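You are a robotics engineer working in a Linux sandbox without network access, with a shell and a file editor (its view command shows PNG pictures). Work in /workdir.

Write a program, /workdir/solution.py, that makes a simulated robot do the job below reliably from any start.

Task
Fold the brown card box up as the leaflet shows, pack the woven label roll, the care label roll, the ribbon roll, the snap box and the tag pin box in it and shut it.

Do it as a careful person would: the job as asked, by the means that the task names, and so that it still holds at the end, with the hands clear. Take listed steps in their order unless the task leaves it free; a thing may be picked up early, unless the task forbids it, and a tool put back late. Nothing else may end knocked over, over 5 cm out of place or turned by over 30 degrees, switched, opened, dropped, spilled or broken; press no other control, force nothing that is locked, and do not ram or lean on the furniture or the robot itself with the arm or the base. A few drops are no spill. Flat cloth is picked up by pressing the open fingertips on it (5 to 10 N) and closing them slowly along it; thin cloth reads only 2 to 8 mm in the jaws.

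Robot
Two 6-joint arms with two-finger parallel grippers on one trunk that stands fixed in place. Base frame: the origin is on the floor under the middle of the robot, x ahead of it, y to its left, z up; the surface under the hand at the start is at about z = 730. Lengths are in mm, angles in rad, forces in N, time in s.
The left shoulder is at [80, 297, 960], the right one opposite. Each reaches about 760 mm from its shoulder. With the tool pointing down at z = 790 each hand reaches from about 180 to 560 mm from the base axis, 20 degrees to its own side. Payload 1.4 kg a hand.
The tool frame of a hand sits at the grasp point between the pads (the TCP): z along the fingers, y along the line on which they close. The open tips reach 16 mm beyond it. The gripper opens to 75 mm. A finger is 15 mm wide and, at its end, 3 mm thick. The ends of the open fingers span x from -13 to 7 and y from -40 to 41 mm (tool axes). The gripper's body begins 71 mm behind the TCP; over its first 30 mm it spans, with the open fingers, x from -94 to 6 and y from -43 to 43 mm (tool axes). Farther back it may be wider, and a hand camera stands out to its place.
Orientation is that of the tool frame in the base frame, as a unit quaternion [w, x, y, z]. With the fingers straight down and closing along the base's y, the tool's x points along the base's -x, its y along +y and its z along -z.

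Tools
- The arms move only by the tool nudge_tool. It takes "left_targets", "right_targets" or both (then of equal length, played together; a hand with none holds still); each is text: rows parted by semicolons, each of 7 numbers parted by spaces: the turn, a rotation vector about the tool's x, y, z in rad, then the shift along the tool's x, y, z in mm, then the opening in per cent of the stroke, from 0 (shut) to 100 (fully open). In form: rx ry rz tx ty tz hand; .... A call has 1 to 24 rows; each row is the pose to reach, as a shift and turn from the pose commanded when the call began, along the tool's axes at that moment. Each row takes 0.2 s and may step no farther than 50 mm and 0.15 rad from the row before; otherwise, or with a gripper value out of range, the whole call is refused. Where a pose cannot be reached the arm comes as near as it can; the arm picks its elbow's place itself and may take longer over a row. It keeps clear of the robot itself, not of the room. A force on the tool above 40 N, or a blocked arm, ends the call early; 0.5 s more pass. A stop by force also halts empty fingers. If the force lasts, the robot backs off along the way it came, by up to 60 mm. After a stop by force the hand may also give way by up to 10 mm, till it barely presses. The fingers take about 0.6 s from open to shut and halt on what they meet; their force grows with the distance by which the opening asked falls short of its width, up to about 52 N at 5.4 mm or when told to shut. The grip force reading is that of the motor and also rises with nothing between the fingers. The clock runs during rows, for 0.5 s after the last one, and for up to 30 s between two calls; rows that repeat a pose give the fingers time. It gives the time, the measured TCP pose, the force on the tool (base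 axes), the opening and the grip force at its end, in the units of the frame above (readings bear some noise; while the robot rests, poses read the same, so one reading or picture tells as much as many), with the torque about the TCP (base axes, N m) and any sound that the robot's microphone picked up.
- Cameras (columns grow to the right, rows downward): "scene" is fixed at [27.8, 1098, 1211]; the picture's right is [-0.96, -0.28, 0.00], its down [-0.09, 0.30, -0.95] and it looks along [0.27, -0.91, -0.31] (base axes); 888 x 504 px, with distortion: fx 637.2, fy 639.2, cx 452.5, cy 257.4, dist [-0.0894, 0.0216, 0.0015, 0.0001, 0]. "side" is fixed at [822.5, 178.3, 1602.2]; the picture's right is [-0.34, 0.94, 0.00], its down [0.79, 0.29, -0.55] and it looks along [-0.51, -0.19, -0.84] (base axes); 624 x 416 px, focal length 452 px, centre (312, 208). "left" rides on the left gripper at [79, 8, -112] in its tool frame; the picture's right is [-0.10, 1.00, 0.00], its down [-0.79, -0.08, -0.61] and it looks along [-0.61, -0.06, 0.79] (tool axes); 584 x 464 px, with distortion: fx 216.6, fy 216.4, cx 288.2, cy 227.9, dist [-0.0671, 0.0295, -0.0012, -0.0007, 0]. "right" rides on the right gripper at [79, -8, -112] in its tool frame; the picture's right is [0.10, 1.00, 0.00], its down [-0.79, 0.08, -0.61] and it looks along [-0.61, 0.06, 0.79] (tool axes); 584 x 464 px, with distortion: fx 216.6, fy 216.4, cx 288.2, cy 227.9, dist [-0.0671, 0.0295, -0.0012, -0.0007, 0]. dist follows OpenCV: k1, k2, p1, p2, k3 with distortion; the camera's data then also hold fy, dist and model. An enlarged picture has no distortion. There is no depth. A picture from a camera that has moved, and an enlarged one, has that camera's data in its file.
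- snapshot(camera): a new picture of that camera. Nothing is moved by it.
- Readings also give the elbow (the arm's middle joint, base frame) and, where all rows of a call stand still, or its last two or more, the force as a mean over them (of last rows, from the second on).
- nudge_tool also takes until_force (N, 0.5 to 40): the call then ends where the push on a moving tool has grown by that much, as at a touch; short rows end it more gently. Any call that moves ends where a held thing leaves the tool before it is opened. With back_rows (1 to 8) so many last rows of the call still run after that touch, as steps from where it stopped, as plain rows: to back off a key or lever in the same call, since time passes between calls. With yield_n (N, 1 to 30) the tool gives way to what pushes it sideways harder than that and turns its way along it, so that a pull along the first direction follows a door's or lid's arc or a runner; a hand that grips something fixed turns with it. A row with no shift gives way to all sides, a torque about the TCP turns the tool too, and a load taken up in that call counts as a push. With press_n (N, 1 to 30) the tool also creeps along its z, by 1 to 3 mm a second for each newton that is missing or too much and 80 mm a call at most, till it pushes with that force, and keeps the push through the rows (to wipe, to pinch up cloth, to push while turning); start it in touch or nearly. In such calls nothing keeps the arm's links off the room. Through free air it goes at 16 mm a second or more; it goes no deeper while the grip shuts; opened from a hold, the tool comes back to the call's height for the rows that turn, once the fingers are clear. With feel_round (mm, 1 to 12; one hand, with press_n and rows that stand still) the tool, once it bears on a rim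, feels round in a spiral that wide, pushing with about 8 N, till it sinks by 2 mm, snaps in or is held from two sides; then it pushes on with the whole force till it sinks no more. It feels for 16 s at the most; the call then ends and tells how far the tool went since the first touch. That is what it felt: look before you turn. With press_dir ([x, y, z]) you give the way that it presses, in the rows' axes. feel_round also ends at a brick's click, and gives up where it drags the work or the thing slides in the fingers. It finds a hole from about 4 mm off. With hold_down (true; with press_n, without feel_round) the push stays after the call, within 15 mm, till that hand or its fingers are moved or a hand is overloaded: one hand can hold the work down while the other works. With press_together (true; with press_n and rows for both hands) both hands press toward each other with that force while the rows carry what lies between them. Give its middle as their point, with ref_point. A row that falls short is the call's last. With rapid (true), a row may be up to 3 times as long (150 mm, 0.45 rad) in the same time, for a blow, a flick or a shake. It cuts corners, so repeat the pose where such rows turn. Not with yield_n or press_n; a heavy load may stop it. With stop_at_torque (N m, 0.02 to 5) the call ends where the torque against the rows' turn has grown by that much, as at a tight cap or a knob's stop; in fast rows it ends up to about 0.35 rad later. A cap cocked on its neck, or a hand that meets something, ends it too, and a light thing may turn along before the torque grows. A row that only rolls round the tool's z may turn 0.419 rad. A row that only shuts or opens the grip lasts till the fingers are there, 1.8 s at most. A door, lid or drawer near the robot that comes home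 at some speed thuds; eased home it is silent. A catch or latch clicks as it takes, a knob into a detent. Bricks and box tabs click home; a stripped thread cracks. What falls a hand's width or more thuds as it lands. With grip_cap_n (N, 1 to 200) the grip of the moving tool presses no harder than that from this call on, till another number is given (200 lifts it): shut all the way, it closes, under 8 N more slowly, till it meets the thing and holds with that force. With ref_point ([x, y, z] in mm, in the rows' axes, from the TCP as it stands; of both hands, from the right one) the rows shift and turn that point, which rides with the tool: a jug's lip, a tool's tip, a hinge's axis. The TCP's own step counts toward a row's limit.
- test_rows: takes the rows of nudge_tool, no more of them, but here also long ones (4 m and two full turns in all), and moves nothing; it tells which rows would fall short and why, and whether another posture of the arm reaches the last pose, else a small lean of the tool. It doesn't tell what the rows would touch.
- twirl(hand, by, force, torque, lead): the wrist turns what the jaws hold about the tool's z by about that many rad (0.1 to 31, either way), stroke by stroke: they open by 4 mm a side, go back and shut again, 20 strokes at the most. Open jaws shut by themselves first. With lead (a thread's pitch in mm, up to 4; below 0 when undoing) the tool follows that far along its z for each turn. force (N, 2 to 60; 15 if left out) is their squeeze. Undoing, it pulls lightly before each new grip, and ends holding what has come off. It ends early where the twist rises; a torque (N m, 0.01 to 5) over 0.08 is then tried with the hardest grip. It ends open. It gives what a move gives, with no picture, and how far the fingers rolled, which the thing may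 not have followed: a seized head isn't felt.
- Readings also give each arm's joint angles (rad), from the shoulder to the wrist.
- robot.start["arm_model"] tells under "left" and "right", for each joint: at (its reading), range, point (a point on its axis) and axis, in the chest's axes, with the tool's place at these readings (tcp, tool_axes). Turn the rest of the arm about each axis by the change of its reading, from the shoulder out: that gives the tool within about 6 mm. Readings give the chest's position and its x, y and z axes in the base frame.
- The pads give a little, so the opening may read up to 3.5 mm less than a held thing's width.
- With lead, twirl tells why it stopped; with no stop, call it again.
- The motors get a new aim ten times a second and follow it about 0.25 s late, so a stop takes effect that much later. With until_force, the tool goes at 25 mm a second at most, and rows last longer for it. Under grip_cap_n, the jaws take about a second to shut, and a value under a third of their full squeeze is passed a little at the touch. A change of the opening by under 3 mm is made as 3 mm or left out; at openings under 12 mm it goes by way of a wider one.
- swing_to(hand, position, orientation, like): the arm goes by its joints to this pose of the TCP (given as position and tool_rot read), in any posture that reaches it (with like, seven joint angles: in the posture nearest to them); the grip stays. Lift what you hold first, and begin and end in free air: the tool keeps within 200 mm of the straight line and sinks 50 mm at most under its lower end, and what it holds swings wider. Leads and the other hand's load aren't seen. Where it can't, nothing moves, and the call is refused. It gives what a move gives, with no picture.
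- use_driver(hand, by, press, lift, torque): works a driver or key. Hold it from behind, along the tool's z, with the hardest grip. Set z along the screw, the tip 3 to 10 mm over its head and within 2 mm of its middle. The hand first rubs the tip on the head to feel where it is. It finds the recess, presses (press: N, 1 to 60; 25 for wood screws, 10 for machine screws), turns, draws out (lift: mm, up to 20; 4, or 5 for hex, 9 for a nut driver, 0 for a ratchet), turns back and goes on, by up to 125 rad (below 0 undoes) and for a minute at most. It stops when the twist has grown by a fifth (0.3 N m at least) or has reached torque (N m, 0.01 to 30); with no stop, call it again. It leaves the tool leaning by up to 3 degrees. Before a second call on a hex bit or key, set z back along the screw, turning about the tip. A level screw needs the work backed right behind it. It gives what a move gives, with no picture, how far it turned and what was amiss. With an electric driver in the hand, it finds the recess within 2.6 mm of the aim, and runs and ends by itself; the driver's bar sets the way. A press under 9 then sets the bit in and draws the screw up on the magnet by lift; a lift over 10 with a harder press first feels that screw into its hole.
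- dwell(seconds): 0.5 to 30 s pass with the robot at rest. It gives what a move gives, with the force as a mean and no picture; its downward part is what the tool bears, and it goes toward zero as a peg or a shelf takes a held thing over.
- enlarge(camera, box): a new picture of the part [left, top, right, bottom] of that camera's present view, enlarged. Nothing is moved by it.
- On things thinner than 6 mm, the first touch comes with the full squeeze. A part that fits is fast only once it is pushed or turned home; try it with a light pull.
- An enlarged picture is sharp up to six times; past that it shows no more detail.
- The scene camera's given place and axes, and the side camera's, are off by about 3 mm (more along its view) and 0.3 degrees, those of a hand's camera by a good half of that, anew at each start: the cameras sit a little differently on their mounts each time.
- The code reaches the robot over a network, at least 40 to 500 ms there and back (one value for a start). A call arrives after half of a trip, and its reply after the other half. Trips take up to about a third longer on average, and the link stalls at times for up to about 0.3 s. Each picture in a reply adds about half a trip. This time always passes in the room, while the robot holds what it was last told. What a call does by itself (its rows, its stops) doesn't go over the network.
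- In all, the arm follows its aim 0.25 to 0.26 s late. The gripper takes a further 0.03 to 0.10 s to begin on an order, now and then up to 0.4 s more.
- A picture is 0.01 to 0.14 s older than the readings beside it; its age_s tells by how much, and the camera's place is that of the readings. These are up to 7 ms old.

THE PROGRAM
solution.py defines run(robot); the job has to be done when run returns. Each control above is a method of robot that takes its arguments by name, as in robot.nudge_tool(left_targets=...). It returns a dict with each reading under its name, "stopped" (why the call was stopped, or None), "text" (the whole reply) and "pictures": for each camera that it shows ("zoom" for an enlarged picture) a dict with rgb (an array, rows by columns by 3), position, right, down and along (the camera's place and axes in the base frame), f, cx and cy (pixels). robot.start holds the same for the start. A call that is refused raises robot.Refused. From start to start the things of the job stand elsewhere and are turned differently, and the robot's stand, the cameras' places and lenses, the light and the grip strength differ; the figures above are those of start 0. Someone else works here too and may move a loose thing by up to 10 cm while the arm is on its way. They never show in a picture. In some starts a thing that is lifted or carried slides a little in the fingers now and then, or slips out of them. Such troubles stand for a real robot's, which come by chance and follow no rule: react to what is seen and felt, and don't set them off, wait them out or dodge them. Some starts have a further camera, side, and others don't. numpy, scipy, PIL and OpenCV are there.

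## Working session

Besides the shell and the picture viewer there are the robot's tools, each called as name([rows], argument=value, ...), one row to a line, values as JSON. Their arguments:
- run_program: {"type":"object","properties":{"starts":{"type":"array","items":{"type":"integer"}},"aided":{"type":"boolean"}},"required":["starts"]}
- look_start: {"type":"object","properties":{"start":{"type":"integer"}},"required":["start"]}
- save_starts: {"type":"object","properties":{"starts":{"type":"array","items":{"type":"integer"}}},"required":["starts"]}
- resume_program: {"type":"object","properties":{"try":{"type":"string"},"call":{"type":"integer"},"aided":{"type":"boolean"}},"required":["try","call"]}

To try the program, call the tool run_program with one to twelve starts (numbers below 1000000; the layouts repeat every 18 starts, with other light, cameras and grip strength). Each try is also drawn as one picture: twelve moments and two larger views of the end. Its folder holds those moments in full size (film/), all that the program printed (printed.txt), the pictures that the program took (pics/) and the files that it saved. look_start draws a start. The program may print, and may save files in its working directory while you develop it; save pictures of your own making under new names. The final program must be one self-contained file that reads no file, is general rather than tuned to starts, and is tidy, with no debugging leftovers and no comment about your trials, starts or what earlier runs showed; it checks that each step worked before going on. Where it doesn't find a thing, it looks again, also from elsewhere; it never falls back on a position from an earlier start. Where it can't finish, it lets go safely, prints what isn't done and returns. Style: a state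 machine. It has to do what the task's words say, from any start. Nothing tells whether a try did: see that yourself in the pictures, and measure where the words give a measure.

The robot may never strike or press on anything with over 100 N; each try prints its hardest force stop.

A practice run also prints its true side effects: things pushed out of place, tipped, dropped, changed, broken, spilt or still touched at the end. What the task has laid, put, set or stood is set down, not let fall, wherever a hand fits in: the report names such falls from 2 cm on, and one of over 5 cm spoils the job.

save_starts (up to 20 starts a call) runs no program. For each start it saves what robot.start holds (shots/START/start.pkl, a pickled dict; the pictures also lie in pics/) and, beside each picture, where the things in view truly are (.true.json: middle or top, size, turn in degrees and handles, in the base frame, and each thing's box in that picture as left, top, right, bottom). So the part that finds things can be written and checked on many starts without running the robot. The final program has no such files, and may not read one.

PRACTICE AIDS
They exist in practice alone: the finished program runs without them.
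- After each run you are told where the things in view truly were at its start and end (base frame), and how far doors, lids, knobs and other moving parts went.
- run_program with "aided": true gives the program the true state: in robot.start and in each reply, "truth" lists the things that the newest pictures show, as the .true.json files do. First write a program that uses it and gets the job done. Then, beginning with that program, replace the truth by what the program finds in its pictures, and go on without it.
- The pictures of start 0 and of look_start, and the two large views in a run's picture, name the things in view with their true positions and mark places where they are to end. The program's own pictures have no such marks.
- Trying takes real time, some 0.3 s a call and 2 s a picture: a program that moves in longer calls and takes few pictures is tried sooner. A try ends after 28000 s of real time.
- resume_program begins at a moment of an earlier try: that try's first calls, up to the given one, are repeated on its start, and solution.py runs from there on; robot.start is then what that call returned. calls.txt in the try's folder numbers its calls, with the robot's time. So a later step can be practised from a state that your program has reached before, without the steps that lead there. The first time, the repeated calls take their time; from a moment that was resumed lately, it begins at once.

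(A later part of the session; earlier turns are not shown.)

```bash
cd /workdir; wc -l src/*; ls runs | tail -8; cat src/1_base.py
```

```text
   216 src/1_base.py
   248 src/2_pictures.py
    59 src/3_finding.py
   124 src/4_rig.py
   259 src/5_cell.py
   432 src/6_folding.py
   164 src/7_packing.py
   185 src/8_job.py
  1687 total
099_start8
100_start8
101_start8
102_start8
103_start11
103_start12
103_start4
103_start9
"""Fold the brown card box, pack the three rolls and the two small boxes in it, and shut it.

Lengths are in mm, forces in N, arm angles in rad and crease angles in degrees (0 is flat).
The arms are soft, so a push is made by commanding the joints past the pose by load over stiffness.
Folded card springs back to about 0.6 of its fold, so a crease that has to stand is overfolded.
"""
import re
from collections import Counter, namedtuple
from contextlib import suppress
from functools import cached_property
from itertools import product
import cv2
import numpy as np
from scipy.spatial.distance import cdist
from scipy.spatial.transform import Rotation
HANDS=('left','right')
OTHER={'left':'right','right':'left'}
MIRROR={'left':-1.0,'right':1.0}
TABLE=730.0
UP=np.array([0,0,1.0])
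OPEN=75.0
class Trouble(Exception):
    """A step could not go on as planned."""
class Moved(Trouble):
    """A thing is no longer where the step was planned for it."""
"§ Geometry"
def unit(v):
    v=np.asarray(v,float);return v/np.linalg.norm(v)
def wrap(angle): return (angle+np.pi)%(2*np.pi)-np.pi
def cos_sin(degrees): return np.cos(np.radians(degrees)),np.sin(np.radians(degrees))
def rot_x(a):
    c,s=np.cos(a),np.sin(a);return np.array([[1,0,0],[0,c,-s],[0,s,c]])
def rot_y(a):
    c,s=np.cos(a),np.sin(a);return np.array([[c,0,s],[0,1,0],[-s,0,c]])
def rot_z(a):
    c,s=np.cos(a),np.sin(a);return np.array([[c,-s,0],[s,c,0],[0,0,1]])
def from_rotvec(v): return Rotation.from_rotvec(v).as_matrix()
def to_rotvec(R): return Rotation.from_matrix(R).as_rotvec()
def frame(R=np.eye(3),p=(0,0,0)):
    T=np.eye(4);T[:3,:3]=R;T[:3,3]=p;return T
def twist_frame(x): return frame(from_rotvec(x[:3]),x[3:6])
def axes_frame(y,z,p): return frame(np.stack([np.cross(y,z),y,z],1),p)
def inverse(T): return frame(T[:3,:3].T,-T[:3,:3].T@T[:3,3])
def apply(T,points): return np.asarray(points)@T[:3,:3].T+T[:3,3]
def between(A,B,t):
    turn=from_rotvec(t*to_rotvec(A[:3,:3].T@B[:3,:3]))
    return frame(A[:3,:3]@turn,A[:3,3]+t*(B[:3,3]-A[:3,3]))
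def apart(A,B):
    """Distance and angle between two poses."""
    cosine=(np.trace(A[:3,:3].T@B[:3,:3])-1)/2
    return np.linalg.norm(A[:3,3]-B[:3,3]),np.arccos(np.clip(cosine,-1,1))
def raised(T,height): return frame(p=height*UP)@T
def backed(T,distance): return T@frame(p=[0,0,-distance])
def yaw_of(T): return np.arctan2(T[1,0],T[0,0])
def tip_of(T): return T[:3,3]+16*T[:3,2]
def tool(tip,z,x):
    """The pose with the fingertips at tip, pointing along z, with the tool's x nearest to x."""
    z=unit(z);return axes_frame(unit(np.cross(z,x)),z,np.asarray(tip,float)-16*z)
def leaning(hand,tip,out=0,side=0,roll=0):
    """A pose at tip that leans outward and sideways (as tangents) and is rolled off the arm's plane."""
    radial=unit([tip[0]-60,tip[1]+MIRROR[hand]*300,0]);across=np.cross(UP,radial)
    return tool(tip,out*radial+side*across-UP,-np.cos(roll)*radial-np.sin(roll)*across)
"§ Arm model"
JOINT_LOW=np.array([-2.583,-1.536,0.035,-1.536,0.035,-2.059])
JOINT_HIGH=np.array([3.019,2.059,3.054,1.536,3.107,2.059])
STIFFNESS=np.array([80,80,80,10,10,10.0])
FRICTION=np.array([7.3,6.5,6.5,14,13.5,13])/1000
LOAD_FRICTION=np.array([2.3,2.3,2.4,10,12,10])/1000
BIAS=np.array([0,-2,-4.5,0,1,1])/1000
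SAG=np.array([0,8,0,25,25,10])/1000
UPPER_ARM,FOREARM,WRIST=264.0,252.24,74.0
FLANGE=np.array([44,0,166.3])
def arm_chain(hand,q):
    """The tool's pose, and a point and the direction of each joint axis."""
    m=MIRROR[hand];base=np.array([60,-m*300,960.0]);swing=rot_z(m*q[0])
    shoulder=base+swing@[20,0,0]
    elbow=shoulder+swing@rot_y(q[1])@[0,0,UPPER_ARM]
    cuff=elbow+swing@rot_y(q[1]+q[2]-0.24)@[0,0,FOREARM]
    pitched=swing@rot_y(q[1]+q[2]+q[3]);wrist=cuff+pitched@[0,0,WRIST]
    R=pitched@rot_x(m*(q[4]-np.pi/2))@rot_z(m*q[5])
    axes=[m*UP,swing[:,1],swing[:,1],swing[:,1],m*pitched[:,0],m*R[:,2]]
    return frame(R,wrist+R@FLANGE),np.array([base,shoulder,elbow,cuff,wrist,wrist]),np.array(axes)
def forward(hand,q): return arm_chain(hand,q)[0]
def solve_arm(hand,T):
    """Joint angles for a tool pose, or None if it is out of reach."""
    m=MIRROR[hand];wrist=T[:3,3]-T[:3,:3]@FLANGE-[60,-m*300,960.0]
    yaw=np.arctan2(wrist[1],wrist[0]);R=rot_z(-yaw)@T[:3,:3]
    pitch=(np.arctan2(R[0,2],R[2,2])+np.pi/4)%(2*np.pi)-np.pi/4
    tilt=-np.arcsin(np.clip(R[1,2],-1,1));rest=rot_x(-tilt)@rot_y(-pitch)@R
    out=np.hypot(wrist[0],wrist[1])-20-WRIST*np.sin(pitch);up=wrist[2]-WRIST*np.cos(pitch)
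    cosine=(out**2+up**2-UPPER_ARM**2-FOREARM**2)/(2*UPPER_ARM*FOREARM)
    if abs(cosine)>1: return None
    elbow=np.arccos(cosine)
    lift=np.arctan2(out,up)-np.arctan2(FOREARM*np.sin(elbow),UPPER_ARM+FOREARM*cosine)
    roll=np.arctan2(rest[1,0],rest[0,0])
    return np.array([m*yaw,lift,elbow+0.24,pitch-lift-elbow-0.24,np.pi/2+m*tilt,m*roll])
def joint_margin(q): return -9 if q is None else min((q-JOINT_LOW).min(),(JOINT_HIGH-q).min())
def point_jacobian(hand,q,point):
    _,points,axes=arm_chain(hand,q);return np.cross(axes,point-points).T
def compliance(hand,q,point):
    """How far a point of the hand gives way, in mm per newton."""
    J=point_jacobian(hand,q,point);return J/STIFFNESS@J.T/1000
def load_torques(hand,q,wrench):
    T,points,axes=arm_chain(hand,q)
    return np.cross(axes,T[:3,3]-points)@wrench[:3]/1000+axes@wrench[3:]
def weight_torques(hand,q):
    T,points,axes=arm_chain(hand,q);torques=np.zeros(6)
    centres=[*((points[1:4]+points[2:5])/2),apply(T,[-30,0,-105])]
    for centre,mass,n in zip(centres,(1.3,1.0,0.45,0.9),(2,3,4,6)):
        torques[:n]+=(np.cross(centre-points[:n],-9.81*mass*UP)*axes[:n]).sum(1)/1000
    return torques
def read_pose(reply,hand):
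    return frame(Rotation.from_quat(np.roll(reply[hand+'_tool_rot'],-1)).as_matrix(),reply[hand+'_position'])
"§ The box and its contents"
"# The box's frame lies in the middle of its floor: x towards the right side, y towards the lid."
Panel=namedtuple('Panel','parent pivot axis outline')
def mirrored(outline): return [(-x,y) for x,y in outline[::-1]]
def symmetric(half): return half+mirrored(half)
SIDE=[(96.5,-63.5),(141.7,-63.5),(141.7,63.5),(96.5,63.5)]
FRONT_EAR=[(99.5,-63.3),(99.5,-122),(129.5,-122),(139.7,-102),(139.7,-63.3)]
BACK_EAR=[(139.7,63.3),(139.7,95),(129.5,115.5),(99.5,115.5),(99.5,63.3)]
WING=[(92.5,117.7),(99,118.5),(107,124),(115,133),(122,144),(129,158),(129,213.5),(92.5,227.7)]
INNER_HALF=[(35,-162),(37.5,-165),(69,-165),(71,-162),(91,-162),(93.5,-118.2)]
PANELS={
 'floor':Panel(None,None,None,symmetric([(96.5,-66.5),(96.5,66.5)])),
 'right side':Panel('floor',(96.5,0),(0,-1),SIDE),'left side':Panel('floor',(-96.5,0),(0,1),mirrored(SIDE)),
 'right front ear':Panel('right side',(0,-63.3),(-1,0),FRONT_EAR),'left front ear':Panel('left side',(0,-63.3),(-1,0),mirrored(FRONT_EAR)),
 'right back ear':Panel('right side',(0,63.3),(1,0),BACK_EAR),'left back ear':Panel('left side',(0,63.3),(1,0),mirrored(BACK_EAR)),
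 'front':Panel('floor',(0,-66.5),(-1,0),symmetric([(98,-111.5),(98,-72),(96.5,-66.5)])),
 'top':Panel('front',(0,-111.5),(-1,0),symmetric([(93.5,-118.2),(93.5,-111.5)])),
 'inner':Panel('top',(0,-118.2),(-1,0),symmetric(INNER_HALF)),
 'back':Panel('floor',(0,66.5),(1,0),symmetric([(96.5,66.5),(96.5,111.6)])),
 'lid':Panel('back',(0,111.6),(1,0),symmetric([(92.5,111.6),(92.5,234.6)])),
 'right wing':Panel('lid',(92.5,0),(0,-1),WING),'left wing':Panel('lid',(-92.5,0),(0,1),mirrored(WING)),
 'flap':Panel('lid',(0,234.6),(1,0),symmetric([(87,234.6),(75.5,271.3)])),
}
NAMES=list(PANELS)
CREASES=NAMES[1:]
SIDES=('right side','left side')
EARS=('right front ear','left front ear','right back ear','left back ear')
WINGS=('right wing','left wing')
FRONT_WALL=('front','top','inner')
COVER=('back','lid','flap')+WINGS
HALF_CARD=1.5
"# A roll's size is its diameter twice; slots are places for the item in the box's frame."
ROLL_SLOTS=((-56,24),(0,26),(56,24))
CARTON_SLOTS=((-38,-27),(38,-27))
Item=namedtuple('Item','size height is_round colour slots')
ITEMS={'woven label roll':Item((46,46),18,True,'black',ROLL_SLOTS),'care label roll':Item((46,46),20,True,'white',ROLL_SLOTS),'ribbon roll':Item((42,42),17,True,'red',ROLL_SLOTS),
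 'snap box':Item((52,36),20,False,'blue',CARTON_SLOTS),'tag pin box':Item((52,36),20,False,'green',CARTON_SLOTS)}
def carried_by(name):
    """Indices of a panel and of all panels that hang on it."""
    children=[n for n in CREASES if PANELS[n].parent==name]
    return [NAMES.index(name)]+[i for child in children for i in carried_by(child)]
CARRIED={name:carried_by(name) for name in NAMES}
def outline_of(name,z=0.0):
    return np.array([(x,y,z) for x,y in PANELS[name].outline])
def panel_frames(angles):
    """For each panel, the map from the flat blank to the folded box."""
    frames={'floor':np.eye(4)}
    for name in CREASES:
        parent,pivot,axis,_=PANELS[name];pivot=np.array([*pivot,0.0]);angle=np.radians(angles.get(name,0))
        R=rot_x(axis[0]*angle) if axis[0] else rot_y(axis[1]*angle)
        frames[name]=frames[parent]@frame(R,pivot-R@pivot)
    return frames
def fold_points(frames,panels,points):
    T=np.array([frames[name] for name in NAMES])[panels]
    return np.einsum('nij,nj->ni',T[:,:3,:3],points)+T[:,:3,3]
def box_frame(pose): return frame(rot_z(pose[2]),[pose[0],pose[1],TABLE+HALF_CARD])
def sample_rims(step=5.0):
    """Points round every panel: the panel's index, the point, the rim's direction and its normal."""
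    rows=[]
    for index,name in enumerate(NAMES):
        corners=outline_of(name);following=np.roll(corners,-1,0);sense=np.sign(np.cross(corners,following)[:,2].sum())
        for a,b in zip(corners,following):
            length=np.linalg.norm(b-a);along=(b-a)/length;n=int(round(length/step))
            rows+=[[index,*(a+(i+0.5)/n*(b-a)),*along,*(sense*np.cross(along,UP))] for i in range(n)]
    rows=np.array(rows);return rows[:,0].astype(int),rows[:,1:4],rows[:,4:7],rows[:,7:10]
def sample_faces(step=12.0):
    """Points all over every panel: the panel's index and the point."""
    rows=[]
    for index,name in enumerate(NAMES):
        corners=np.float32(PANELS[name].outline)
        ticks=[np.linspace(a,b,int((b-a)/step)+2) for a,b in zip(corners.min(0),corners.max(0))]
        rows+=[[index,*p,0] for p in product(*ticks) if cv2.pointPolygonTest(corners,p,True)>-1]
    rows=np.array(rows,float);return rows[:,0].astype(int),rows[:,1:]
BLANK_CORNER=np.array([-150,-170])
def paint_blank():
    """The flat blank at 1 mm a pixel, with each panel's index."""
    labels=np.full((450,300),-1,np.int16)
    for index,name in enumerate(NAMES): cv2.fillPoly(labels,[np.int32(np.round(PANELS[name].outline-BLANK_CORNER))],index)
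    return labels
def is_hidden(frames,eye,points):
    """Which points in the box's frame lie behind some panel when seen from eye."""
    T=np.array([frames[name] for name in NAMES]);local=(np.r_[[eye],points]-T[:,None,:3,3])@T[:,:3,:3]
    start,end=local[:,:1],local[:,1:];behind=(start[...,2]*end[...,2]<0)&(np.abs(end[...,2])>2.5)
    share=start[...,2:]/np.where(behind[...,None],start[...,2:]-end[...,2:],np.inf)
    x,y=np.moveaxis(np.int32(np.clip((start+share*(end-start))[...,:2]-BLANK_CORNER+0.5,0,[299,449])),-1,0)
    return(behind&(BLANK[y,x]==np.arange(len(NAMES))[:,None])).any(0)
BLANK=paint_blank()
RIM_PANEL,RIM_POINT,RIM_ALONG,RIM_NORMAL=sample_rims()
FACE_PANEL,FACE_POINT=sample_faces()
def item_outline(name,grow=0.0):
    """The item's outline about its middle, at the height of its underside."""
    item=ITEMS[name];half=np.array(item.size)/2+grow
    if item.is_round: corners=np.c_[cos_sin(np.arange(0,360,15))]
    else: corners=np.array([(1,1),(-1,1),(-1,-1),(1,-1)])
    return np.c_[corners*half,np.zeros(len(corners))]
def item_distance(name,place,points):
    """Signed distance of points from an item whose underside is centred on the frame place."""
    item=ITEMS[name];local=apply(inverse(place),points)
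    if item.is_round: side=np.hypot(local[...,0],local[...,1])-item.size[0]/2
    else:
        over=np.abs(local[...,:2])-np.array(item.size)/2
        side=np.linalg.norm(np.maximum(over,0),axis=-1)+np.minimum(over.max(-1),0)
    return np.maximum(side,local[...,2]-item.height)
```

```bash
cd /workdir; cat src/4_rig.py src/5_cell.py
```

```text
"§ Moving the soft arms"
class Step(namedtuple('Step','pose width force point',defaults=(None,None,None))):
    """A tool pose with the jaws' opening, and the force that the hand is to put on a point."""
    def wrench(self):
        if self.force is None: return np.zeros(6)
        point=tip_of(self.pose) if self.point is None else self.point
        return np.r_[self.force,np.cross((point-self.pose[:3,3])/1000,self.force)]
    def adding(self,force): return self._replace(force=force+(0 if self.force is None else self.force))
    def slack(self): return self._replace(force=None)
    def up(self,height): return Step(raised(self.pose,height),self.width)
    def back(self,distance): return Step(backed(self.pose,distance),self.width)
Row=namedtuple('Row','q wrench width')
"# An arm whose command is much farther ahead of it than this counts as blocked."
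MOST_LEAD=132
def rows_text(origin,poses,widths):
    rows=[]
    for T,width in zip(poses,widths):
        D=inverse(origin)@T;percent=np.clip(100*width/OPEN,0,100)
        rows.append(' '.join(f'{v:.5f}' for v in(*to_rotvec(D[:3,:3]),*D[:3,3],percent)))
    return '; '.join(rows)
def split_long_rows(last,targets):
    """Cut each hand's (pose, width) targets into rows that are short enough, keeping the hands in step."""
    rows={hand:[] for hand in targets};last=dict(last)
    for together in zip(*targets.values()):
        spans=np.array([apart(last[hand],T) for hand,(T,_) in zip(targets,together)])
        n=int((spans/[49,0.147]).max())+1
        for hand,(T,width) in zip(targets,together):
            rows[hand]+=[(between(last[hand],T,(i+1)/n),width) for i in range(n)];last[hand]=T
    return rows
class Rig:
    """Both arms. It keeps account of what was commanded, as all motion is relative to that."""
    def __init__(self,robot):
        self.robot=robot;self.reply=robot.start;self.belief=Belief(robot.start)
        self.commanded={hand:read_pose(self.reply,hand) for hand in HANDS}
        self.wanted={hand:Row(self.joints(hand),np.zeros(6),OPEN) for hand in HANDS}
        self.heading={hand:np.zeros(6) for hand in HANDS}
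        self.adrift=set();self.clicks=0
    def call(self,name,**arguments):
        try: reply=getattr(self.robot,name)(**arguments)
        except self.robot.Refused as refusal: raise Trouble(f'{name} was refused: {refusal}') from refusal
        if 'left_position' in reply: self.reply=reply
        self.clicks+=sum(line.count('click') for line in re.findall('heard:.*',reply['text']))
        return reply
    def snapshot(self,camera):
        return self.belief.picture(camera,self.call('snapshot',camera=camera)['pictures'][camera])
    def joints(self,hand):
        fine=solve_arm(hand,read_pose(self.reply,hand));coarse=np.delete(self.reply[hand+'_joint angles'],2)
        return fine if fine is not None and np.abs(fine-coarse).max()<0.004 else coarse
    def opening(self,hand): return self.reply[hand+'_gripper_width']
    def pose(self,hand): return self.belief.true_pose(hand,self.joints(hand))
    def aim(self,hand): return self.belief.true_pose(hand,self.wanted[hand].q)
    def reached(self,hand,step):
        """Where the step's point of contact has really got to."""
        return apply(self.pose(hand)@inverse(step.pose),tip_of(step.pose) if step.point is None else step.point)
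    def command_for(self,hand,row):
        """The pose to command so that the arm, with its friction, bears the row's load at the row's angles."""
        torques=load_torques(hand,row.q,row.wrench);give=torques/STIFFNESS
        friction=(FRICTION+LOAD_FRICTION*np.abs(torques-weight_torques(hand,row.q)))*self.heading[hand]+BIAS
        lead=apart(forward(hand,row.q+friction+give),forward(hand,row.q))[0]
        q=row.q+friction+give/max(1,lead/MOST_LEAD,np.abs(give).max()/0.45)
        return forward(hand,np.clip(q,JOINT_LOW+0.002,JOINT_HIGH-0.002))
    def take_stock(self):
        """After a stop both hands are commanded to where they are."""
        self.adrift=set(HANDS)
        for hand in HANDS:
            self.commanded[hand]=read_pose(self.reply,hand);self.heading[hand]=np.zeros(6)
            self.wanted[hand]=Row(self.joints(hand),np.zeros(6),self.wanted[hand].width)
    def send(self,targets,carrying=False,**options):
        """Play (pose, width) targets. Card that slips from the jaws is no trouble; a carried item is."""
        rows=split_long_rows(self.commanded,targets)
        while left:=len(next(iter(rows.values()))):
            n=-(-left//-(-left//24))
            texts={hand+'_targets':rows_text(self.commanded[hand],*zip(*rows[hand][:n])) for hand in rows}
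            reply=self.call('nudge_tool',**texts,**options)
            if reply['stopped'] and(carrying or 'left the tool' not in reply['text']):
                self.take_stock();raise Trouble(f"stopped: {reply['stopped']}")
            if reply['stopped']:
                n=int(re.search(r'in row (\d+)',reply['text'])[1])-1
                rest={hand:rows.get(hand,[(self.commanded[hand],self.wanted[hand].width)]*left)[n:] for hand in HANDS}
                self.commanded={hand:read_pose(reply,hand) for hand in HANDS};self.adrift=set(HANDS)
                rows=split_long_rows(self.commanded,rest);continue
            self.commanded.update({hand:rows[hand][n-1][0] for hand in rows})
            self.check_reach(reply,rows);rows={hand:rows[hand][n:] for hand in rows}
    def check_reach(self,reply,hands):
        misses=[float(mm) for mm in re.findall(r'short by ([\d.]+) mm',reply['text'])]
        if misses: self.adrift|=set(hands)
        if misses and max(misses)>14:
            for hand in hands:
                self.wanted[hand]=self.wanted[hand]._replace(q=self.joints(hand))
                self.commanded[hand]=self.command_for(hand,self.wanted[hand])
            raise Trouble('a pose was out of reach')
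    def realign(self):
        """Give hands whose commanded pose is in doubt an absolute one. They must be in free air."""
        for hand in sorted(self.adrift):
            q=self.wanted[hand].q;T=forward(hand,q);turn=np.roll(Rotation.from_matrix(T[:3,:3]).as_quat(),1)
            self.adrift.discard(hand)
            self.call('swing_to',hand=hand,position=T[:3,3].tolist(),orientation=turn.tolist(),like=np.insert(q,2,0).tolist())
            self.commanded[hand]=T;self.heading[hand]=np.zeros(6)
    def play(self,paths,hold=0,**options):
        """Play each hand's rows together, and keep the last for hold more rows."""
        n=max(len(path) for path in paths.values())+hold;targets={hand:[] for hand in paths}
        for hand,path in paths.items():
            for row in path+path[-1:]*(n-len(path)):
                self.heading[hand]=np.clip(self.heading[hand]+(row.q-self.wanted[hand].q)/0.003,-1,1)
                self.wanted[hand]=row
                targets[hand].append((self.command_for(hand,row),row.width))
        self.send(targets,**options)
    def line(self,hand,steps,speed=80,turn=0.6):
        """Rows that go straight from step to step."""
        rows=[];start=self.aim(hand);_,load,width=self.wanted[hand]
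        for step in steps:
            width=width if step.width is None else step.width;change=step.wrench()-load;distance,angle=apart(start,step.pose)
            n=int(max(5*distance/speed,5*angle/turn,np.linalg.norm(change)/7)-1e-4)+1
            for t in np.arange(1,n+1)/n:
                q=self.belief.motor_angles(hand,between(start,step.pose,t))
                if joint_margin(q)<0: raise Trouble(f'the {hand} hand cannot reach {step.pose[:3,3].round()}')
                rows.append(Row(q,load+t*change,width))
            start,load=step.pose,load+change
        return rows
    def move(self,hand,steps,speed=80,turn=0.6,hold=0,**options):
        self.play({hand:self.line(hand,steps,speed,turn)},hold,**options)
    def move_both(self,steps,speed=80,hold=0,**options):
        self.play({hand:self.line(hand,steps[hand],speed) for hand in steps},hold,**options)
    def stay(self,hand,rows,**options): self.play({hand:[self.wanted[hand]]*rows},**options)
"§ Placing the arms"
"# An arm is a set of balls (x, y, z, radius in the tool's frame): two fingers, the gripper with its camera, the wrist and the forearm. GUARDS are the radii that keep one arm's command clear of the other's."
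FINGER_BALLS=np.array([(0,0,11,5),(-3,1,0,9),(-8,2,-14,12),(-8,4,-32,14),(-30,4,-28,13),(-8,8,-48,17),(-40,8,-48,18),(-72,8,-52,17)],float)
PALM_BALLS=np.array([(x,y,-70,20) for x in(-78,-55,-32,-8) for y in(-24,0,24)]+[(-44,0,z,30) for z in(-100,-120,-140,-166,-185)]+[(88,0,-122,18)]+[(x,0,-122,8) for x in(0,18,36,54,70)],float)
RADII=np.r_[FINGER_BALLS[:,3],FINGER_BALLS[:,3],PALM_BALLS[:,3],[30]*3,[32]*3,25,[32]*9]
GUARDS=RADII+np.r_[[-10]*16,[-5]*3,[-14]*10,-8,2,2,5,-8,[-3]*5,0,0,6,0,3,1,7,[0]*9]
BULK=~np.isin(np.arange(len(RADII)),np.r_[0:5,8:13])
PARKED={hand:solve_arm(hand,tool([290,-MIRROR[hand]*330,960],-UP,[-1,0,0])) for hand in HANDS}
PRESS=22
Option=namedtuple('Option','value slack hand choice balls commanded')
def arm_balls(hand,q,width):
    T,points,axes=arm_chain(hand,q);elbow,cuff,wrist=points[2:5];inward=MIRROR[hand]*axes[4]
    finger=FINGER_BALLS[:,:3]+[0,width/2,0]
    return np.vstack([apply(T,np.r_[finger,finger*[1,-1,1],PALM_BALLS[:,:3]]),wrist-np.outer([30,45,65],inward),cuff+np.outer([0,-20,20],axes[3]),(cuff+wrist)/2-40*inward,elbow+np.outer(np.linspace(0,0.9,9),cuff-elbow)])
def trunk_gap(balls): return(np.maximum(balls[...,0]-170,balls[...,2]-875)-RADII).min()
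def arm_gap(one,other,radii=RADII):
    n=len(radii);distances=cdist(np.reshape(one,(-1,3)),np.reshape(other,(-1,3)))
    return(distances.reshape(-1,n,len(other),n).min((0,2))-radii[:,None]-radii).min()
def finger_gap(step,points):
    """How far the two wedge-shaped fingers stay from some points."""
    x,y,z=apply(inverse(step.pose),points).T;depth=16-z;y=np.abs(y)-step.width/2
    faces=[-depth,depth-71,x-7,(-x-6-0.85*depth)/1.31,-y,y-np.interp(depth,[0,26,66],[3,6,22])]
    return np.max(faces,0).min(initial=99)
def joint_path(hand,stations,width):
    rows=[]
    for a,b in zip(stations,stations[1:]):
        distance,angle=apart(forward(hand,a),forward(hand,b))
        n=int(max(np.abs(b-a).max()/0.13,distance/42,angle/0.13))+1
        rows+=[Row(q,np.zeros(6),width) for q in np.linspace(a,b,n+1)[1:]]
    return rows
def pressing(pose,force=PRESS): return Step(pose,0,-force*UP)
class Cell(Rig):
    """The arms with what is known of the work place: the table's bounds, the box and the items."""
    def __init__(self,robot):
        super().__init__(robot)
        self.near_edge=250.0;self.far_bound=800.0;self.right_bound=-560.0;self.left_bound=450.0
        self.items={};self.packed={};self.hold=None;self.variety=0;self.random=np.random.default_rng(0)
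    def places(self):
        """Where the items on the table and those in the box are, in the base frame."""
        return{**self.items,**{name:self.belief.box()@local for name,local in self.packed.items()}}
    def is_over_floor(self,place):
        x,y,_=apply(inverse(self.belief.box()),place[:3,3]);return abs(x)<96 and abs(y)<66
    def forget(self,name): self.items.pop(name,None);self.packed.pop(name,None)
    def note(self,name,place):
        self.forget(name)
        if self.is_over_floor(place): self.packed[name]=inverse(self.belief.box())@place
        else: self.items[name]=place
    def obstacles(self,changes=(),skip=()):
        """Points on the standing card and on the items' tops."""
        points=[self.belief.standing(changes,[name for name in skip if name in PANELS])]
        for name,place in self.places().items():
            if name not in skip:
                rim=item_outline(name);n=1 if ITEMS[name].is_round else 6
                rim=np.linspace(rim,np.roll(rim,-1,0),n,endpoint=False).reshape(-1,3)
                points.append(apply(raised(place,ITEMS[name].height),np.r_[rim,0.6*rim[::2]]))
        return np.vstack(points)
    def room_gap(self,balls):
        """Behind the items stands the leaflet, and to their left lie other low things."""
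        x,y,z=np.moveaxis(balls,-1,0)
        gaps=[self.far_bound-x,y-self.right_bound,np.maximum(self.left_bound-y,z-TABLE-60)]
        return min((np.min(gaps,0)-RADII).min(),trunk_gap(balls)-5)
    def rate(self,hand,steps,obstacles=()):
        """The least slack, in about mm, over some steps, and the arm's balls as they are and as commanded."""
        slack=25;balls=[];commanded=[]
        for step in steps:
            q=self.belief.motor_angles(hand,step.pose);margin=joint_margin(q)
            if margin<0.03: return -99,None,None
            arm=arm_balls(hand,q,step.width);balls.append(arm);commanded.append(arm)
            slack=min(slack,(margin-0.05)*100,(q[2]-0.5)*60,self.room_gap(arm),(arm[:,2]-RADII-TABLE)[BULK].min()-3)
            if step.force is not None:
                give=load_torques(hand,q,step.wrench())/STIFFNESS;commanded[-1]=arm_balls(hand,q+give,step.width)
                lead=np.linalg.norm(commanded[-1][0]-arm[0])
                slack=min(slack,joint_margin(q+give)*100,trunk_gap(commanded[-1]),(MOST_LEAD+20-lead)/2)
            if len(obstacles): slack=min(slack,1.5*(cdist(arm[BULK],obstacles).min(1)-RADII[BULK]).min())
        return slack,np.array(balls),np.array(commanded)
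    def options(self,choices,steps_of,cost_of,obstacles,hands=HANDS,alone=0):
        """Each hand's feasible choices, best first. The other hand is away during the first alone steps."""
        options=[]
        for choice in choices:
            steps=steps_of(choice)
            for hand in hands:
                slack,balls,commanded=self.rate(hand,steps,obstacles)
                if slack>-12:
                    value=slack+min(slack-4,0)-cost_of(choice)-self.variety*self.random.random()
                    options.append(Option(value,slack,hand,choice,balls[alone:],commanded[alone:]))
        return sorted(options,key=lambda option:-option.value)
    def holders(self,spots,obstacles,counter=np.zeros(3),z=HALF_CARD,sides=(-0.25,0,0.25,0.5),cost_of=lambda spot:0):
        """Options for pressing the box down with shut fingers at one of some spots, as (pose, cost)."""
        def steps_of(choice):
            press=pressing(choice[0]);return[press,press.adding(counter),press.up(65)]
        tips=[(apply(self.belief.box(),[*spot,z]),cost_of(spot)) for spot in spots];options=[]
        for hand in HANDS:
            choices=[(leaning(hand,tip,out,MIRROR[hand]*side,roll),cost+8*out+8*abs(side)+abs(roll)) for(tip,cost),out,side,roll in product(tips,(0,0.25,0.5),sides,(-1.3,-0.65,0,0.65,1.3)) if tip[0]>self.near_edge+10]
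            gaps=[finger_gap(pressing(pose),obstacles[obstacles[:,2]>TABLE+z+10]) for pose,_ in choices]
            choices=[(pose,cost+1.5*max(0,14-gap)) for(pose,cost),gap in zip(choices,gaps) if gap>4]
            options+=self.options(choices,steps_of,lambda choice:choice[1],obstacles,[hand])
        return sorted(options,key=lambda option:-option.value)
    @staticmethod
    def best(options):
        if not options: raise Trouble('no hand can get there')
        return options[0]
    @staticmethod
    def team(workers,helpers):
        """The best worker and helper that keep clear of each other."""
        best=(-np.inf,)
        for worker in workers[:24]:
            for helper in helpers:
                value=worker.value+0.5*helper.value
                if value<=best[0]: break
                if helper.hand==worker.hand: continue
                gap=min(arm_gap(worker.balls,helper.balls)+4,arm_gap(worker.commanded,helper.commanded,GUARDS))
                value-=0.5*max(0,32-gap)+3*max(0,22-gap)
                if gap>10 and value>best[0]: best=(value,worker,helper,gap)
        if len(best)==1: raise Trouble('the hands cannot get there together')
        return best[1:]
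    def route_gap(self,paths,obstacles):
        """The least clearance on the way when the hands play these paths together."""
        n=max(map(len,paths.values()));balls={};gap=np.inf
        for hand in HANDS:
            path=paths.get(hand,[self.wanted[hand]]);path=path+path[-1:]*(n-len(path))
            balls[hand]=arm=np.array([arm_balls(hand,row.q,row.width) for row in path])
            if hand in paths and n>2:
                way=arm[:-1];gap=min(gap,self.room_gap(way)+7,(way[...,2]-RADII).min()-TABLE-15)
                if len(obstacles): gap=min(gap,(cdist(way.reshape(-1,3),obstacles).min(1).reshape(n-1,-1)-RADII).min())
        return min(gap,*(arm_gap([a],[b])-15 for a,b in zip(*balls.values())))
    def routes(self,hand,goal):
        start=self.wanted[hand].q;end=PARKED[hand] if goal is None else self.belief.motor_angles(hand,goal.pose)
        if joint_margin(end)<0: raise Trouble(f'the {hand} hand cannot reach {goal.pose[:3,3].round()}')
        ways=[[]]
        for height in(840,900,970):
            lifted=[solve_arm(hand,raised(T,max(0,height-T[2,3]))) for T in(forward(hand,start),forward(hand,end))]
            ways.append([q for q in lifted if joint_margin(q)>0])
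        ways+=[[PARKED[hand]],ways[-1][:1]+[PARKED[hand]]+ways[-1][1:]]
        width=self.wanted[hand].width if goal is None else goal.width
        return[joint_path(hand,[start,*way,end],width) for way in ways]
    def travel(self,goals):
        """Take hands through free air to their goal steps; None stands for the parking place."""
        self.realign();obstacles=self.obstacles();routes=[self.routes(hand,goal) for hand,goal in goals.items()];best=(-np.inf,None)
        for paths in sorted(product(*routes),key=lambda paths:max(map(len,paths))):
            for waiting in[None]+list(goals)*(len(goals)>1):
                plan=dict(zip(goals,paths))
                if waiting: plan[waiting]=[self.wanted[waiting]]*(len(plan[OTHER[waiting]])*2//3)+plan[waiting]
                gap=self.route_gap(plan,obstacles)
                if gap>6: return self.play(plan)
                if gap>best[0]: best=(gap,plan)
        self.play(best[1])
    def creep(self,hand,step,**options):
        """Go to a step in free air and make up for the arm's lag. Returns the shift that this took."""
        self.move(hand,[step],hold=1,**options)
        shift=frame(p=np.clip(0.8*(step.pose[:3,3]-self.pose(hand)[:3,3]),-8,8))
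        self.move(hand,[step._replace(pose=shift@step.pose)],hold=1,**options)
        return shift
    def let_go(self,hand,height=65):
        """Take a pressing hand's load off, and lift it."""
        pose=self.aim(hand);self.move(hand,[Step(pose,None,-2*UP),Step(raised(pose,8)),Step(raised(pose,height))])
    def braced(self,hand,steps,hold_down,share=0.7,speed=80,hold=0,**options):
        """Move one hand while the other one holds the box down and meets a share of its level push."""
        path=self.line(hand,steps,speed);q=self.belief.motor_angles(OTHER[hand],hold_down.pose)
        brace=[Row(q,hold_down.adding(-share*row.wrench[:3]*[1,1,0]).wrench(),0) for row in path]
        self.play({hand:path,OTHER[hand]:brace},hold,**options)
    def follow(self,hand,stages,tolerance,most,tries=3,speed=40):
        """Go through stages of steps, correcting the push by the hand's lag. Returns the correction."""
        extra=np.zeros(3)
        def corrected(step):
            force=step.force+extra;level=force[:2]*min(1,most/max(np.hypot(*force[:2]),1e-6))
            return step._replace(force=np.r_[level,np.clip(force[2],-24,10)])
        for stage in stages:
            goal=stage[-1];is_last=stage is stages[-1]
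            for attempt in range(tries if is_last else 2):
                self.move(hand,[corrected(step) for step in(stage[-1:] if attempt else stage)],speed)
                lag=goal.point-self.reached(hand,goal);give=compliance(hand,self.joints(hand),goal.point)
                extra=corrected(goal).force-goal.force+0.8*np.linalg.solve(give,np.clip(lag,-18,18))
                if np.linalg.norm(lag)<(tolerance if is_last else 9): break
        return extra
    def withdraw(self):
        """Take all loads off, let go of any card, and draw both hands back and up from where they are."""
        for hand in HANDS:
            self.wanted[hand]=self.wanted[hand]._replace(q=np.clip(self.joints(hand),JOINT_LOW+0.01,JOINT_HIGH-0.01))
        with suppress(Trouble): self.move_both({hand:[Step(self.aim(hand))] for hand in HANDS},hold=1)
        for hand in sorted(HANDS,key=lambda hand:-self.pose(hand)[2,3]):
            here=Step(self.aim(hand));keeps=self.hold and self.hold.hand==hand
            if here.pose[2,3]>TABLE+(80 if keeps else 200): continue
            if not keeps and self.opening(hand)>self.wanted[hand].width+1.5: here=here._replace(width=min(OPEN,self.opening(hand)+16))
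            for way in([here.back(30),here.back(30).up(60)],[here.up(70)],[here.back(60)])[int(bool(keeps)):]:
                with suppress(Trouble): self.move(hand,[here]*3+way,60);break
        self.realign()
    def settle_on(self,pictures,turn=0.6,least=0.55):
        """Fit the box in fresh pictures, searching the whole table if it is not where it was."""
        belief=self.belief;belief.loosen('box',[3,3,0.02]);belief.expect('lift',0,belief.part('lift',belief.prior))
        for name in('back','lid'): belief.loosen(name,1.5*(belief.angle('back')>10))
        if belief.fit(pictures,least=0.7)>=0.7: return True
        before=belief.mean.copy(),belief.cov.copy()
        for guess in(belief.locate(pictures,turn)[0],belief.part('box')):
            belief.expect('box',guess,[12,12,0.07])
            if belief.fit(pictures,(26,18,12,8,5,4,3),least)>=least: return True
        belief.mean,belief.cov=before
        return False
    def look(self,*hands):
        """Check the box's pose with hovering hands' cameras just before they go down."""
        before=self.belief.box();self.play({hand:[self.wanted[hand]] for hand in hands})
        if not self.settle_on([self.snapshot(hand) for hand in hands]): raise Trouble('the box does not look as expected')
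        distance,angle=apart(before,self.belief.box())
        if distance>14 or angle>0.08: raise Moved('the box has moved')
    def approach(self,hand,first,hold_down=None,height=60):
        """Hover over a first step and over the spot to hold down, and look. Returns that spot, corrected."""
        before=self.belief.box();helper=None if hold_down is None else hold_down.up(65)
        self.travel({hand:first.up(height),OTHER[hand]:helper});self.look(hand)
        return hold_down and hold_down._replace(pose=self.belief.box()@inverse(before)@hold_down.pose)
    def descend(self,hand,steps,hold_down,counter=np.zeros(3)):
        """The worker goes to its steps while the helper comes down and presses."""
        down=[hold_down.up(3),hold_down.slack(),hold_down.adding(counter)]
        self.move_both({hand:steps,OTHER[hand]:down},75,hold=1)
    def viewpoint(self,hand,tip,lean):
        """A pose to look from, with the fingers leaning ahead (a tangent) by lean or as much as they must."""
        for ahead in np.arange(lean,1.3,0.1):
            pose=tool(tip,[ahead,0,-1],[-1,0,0]);q=self.belief.motor_angles(hand,pose)
            if joint_margin(q)>0.06 and q[2]>0.5: break
        return Step(pose,0)
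    def watch(self,middle,height=300):
        """Pictures by both hands from above a point."""
        height=max(height,self.obstacles()[:,2].max(initial=0)-TABLE+165);goals={}
        for hand in HANDS:
            x,y=np.clip(middle[0],330,450),np.clip(middle[1],-150,150)-MIRROR[hand]*125
            goals[hand]=self.viewpoint(hand,[x+38,y,TABLE+height-134],-0.1)
        return self.pictures_from(goals)
    def pictures_from(self,goals):
        self.travel(goals);hands=[hand for hand in goals if goals[hand]];self.play({hand:[self.wanted[hand]] for hand in hands})
        return[self.snapshot(hand) for hand in hands]
    def calibrate(self):
        """View the flat blank in several postures, which tells how the joints' readings are off."""
        belief=self.belief;x,y,_=belief.part('box');fitted=Counter()
        def learn(pictures):
            belief.loosen('box',[1,1,0.005]);fitted.update(picture.camera for picture in pictures if belief.align(picture))
        learn(self.watch([x,y]))
        for hand in HANDS:
            m=MIRROR[hand];middle=np.array([np.clip(x,340,420),-m*np.clip(-m*y,0,220),TABLE])
            for shift,out,side,roll in(((0,-60*m,120),0,0,0.7*m),((60,-20*m,85),0.4,0.3*m,0),((0,10*m,80),0.2,-0.3*m,-0.8*m)):
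                step=Step(leaning(hand,middle+shift,out,side,-roll),0)
                if self.rate(hand,[step])[0]>0: learn(self.pictures_from({hand:step,OTHER[hand]:None}))
        return all(fitted[hand]>=2 for hand in HANDS)
    def observe(self,*creases):
        """Look at the box from above and measure some creases."""
        belief=self.belief;spot=np.mean([belief.crease(name)[:3,3] for name in creases]+[belief.box()[:3,3]],0)
        if creases:
            frames=panel_frames(belief.angles())
            spot[0]=min(apply(belief.box()@frames[name],outline_of(name))[:,0].min() for name in creases)+45
        for height in(300,350):
            pictures=self.watch(spot,height)
            if self.measure(pictures,creases): return pictures
        raise Trouble('the box was not recognised')
    def measure(self,pictures,creases):
        belief=self.belief;creases=[name for name in CREASES if name in creases]
        mean,cov=belief.mean.copy(),belief.cov.copy()
        for _ in range(2*bool(creases)):
            self.settle_on(pictures,least=0.35);belief.scan(pictures,creases)
            found=belief.mean;belief.mean,belief.cov=mean.copy(),cov.copy()
            for block in('box',*creases): belief.expect(block,belief.part(block,found),[5,5,0.03] if block=='box' else 1.5)
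            if belief.fit(pictures,(13,8,5,4,3),0.85)>=0.85: return True
        return self.settle_on(pictures)
```

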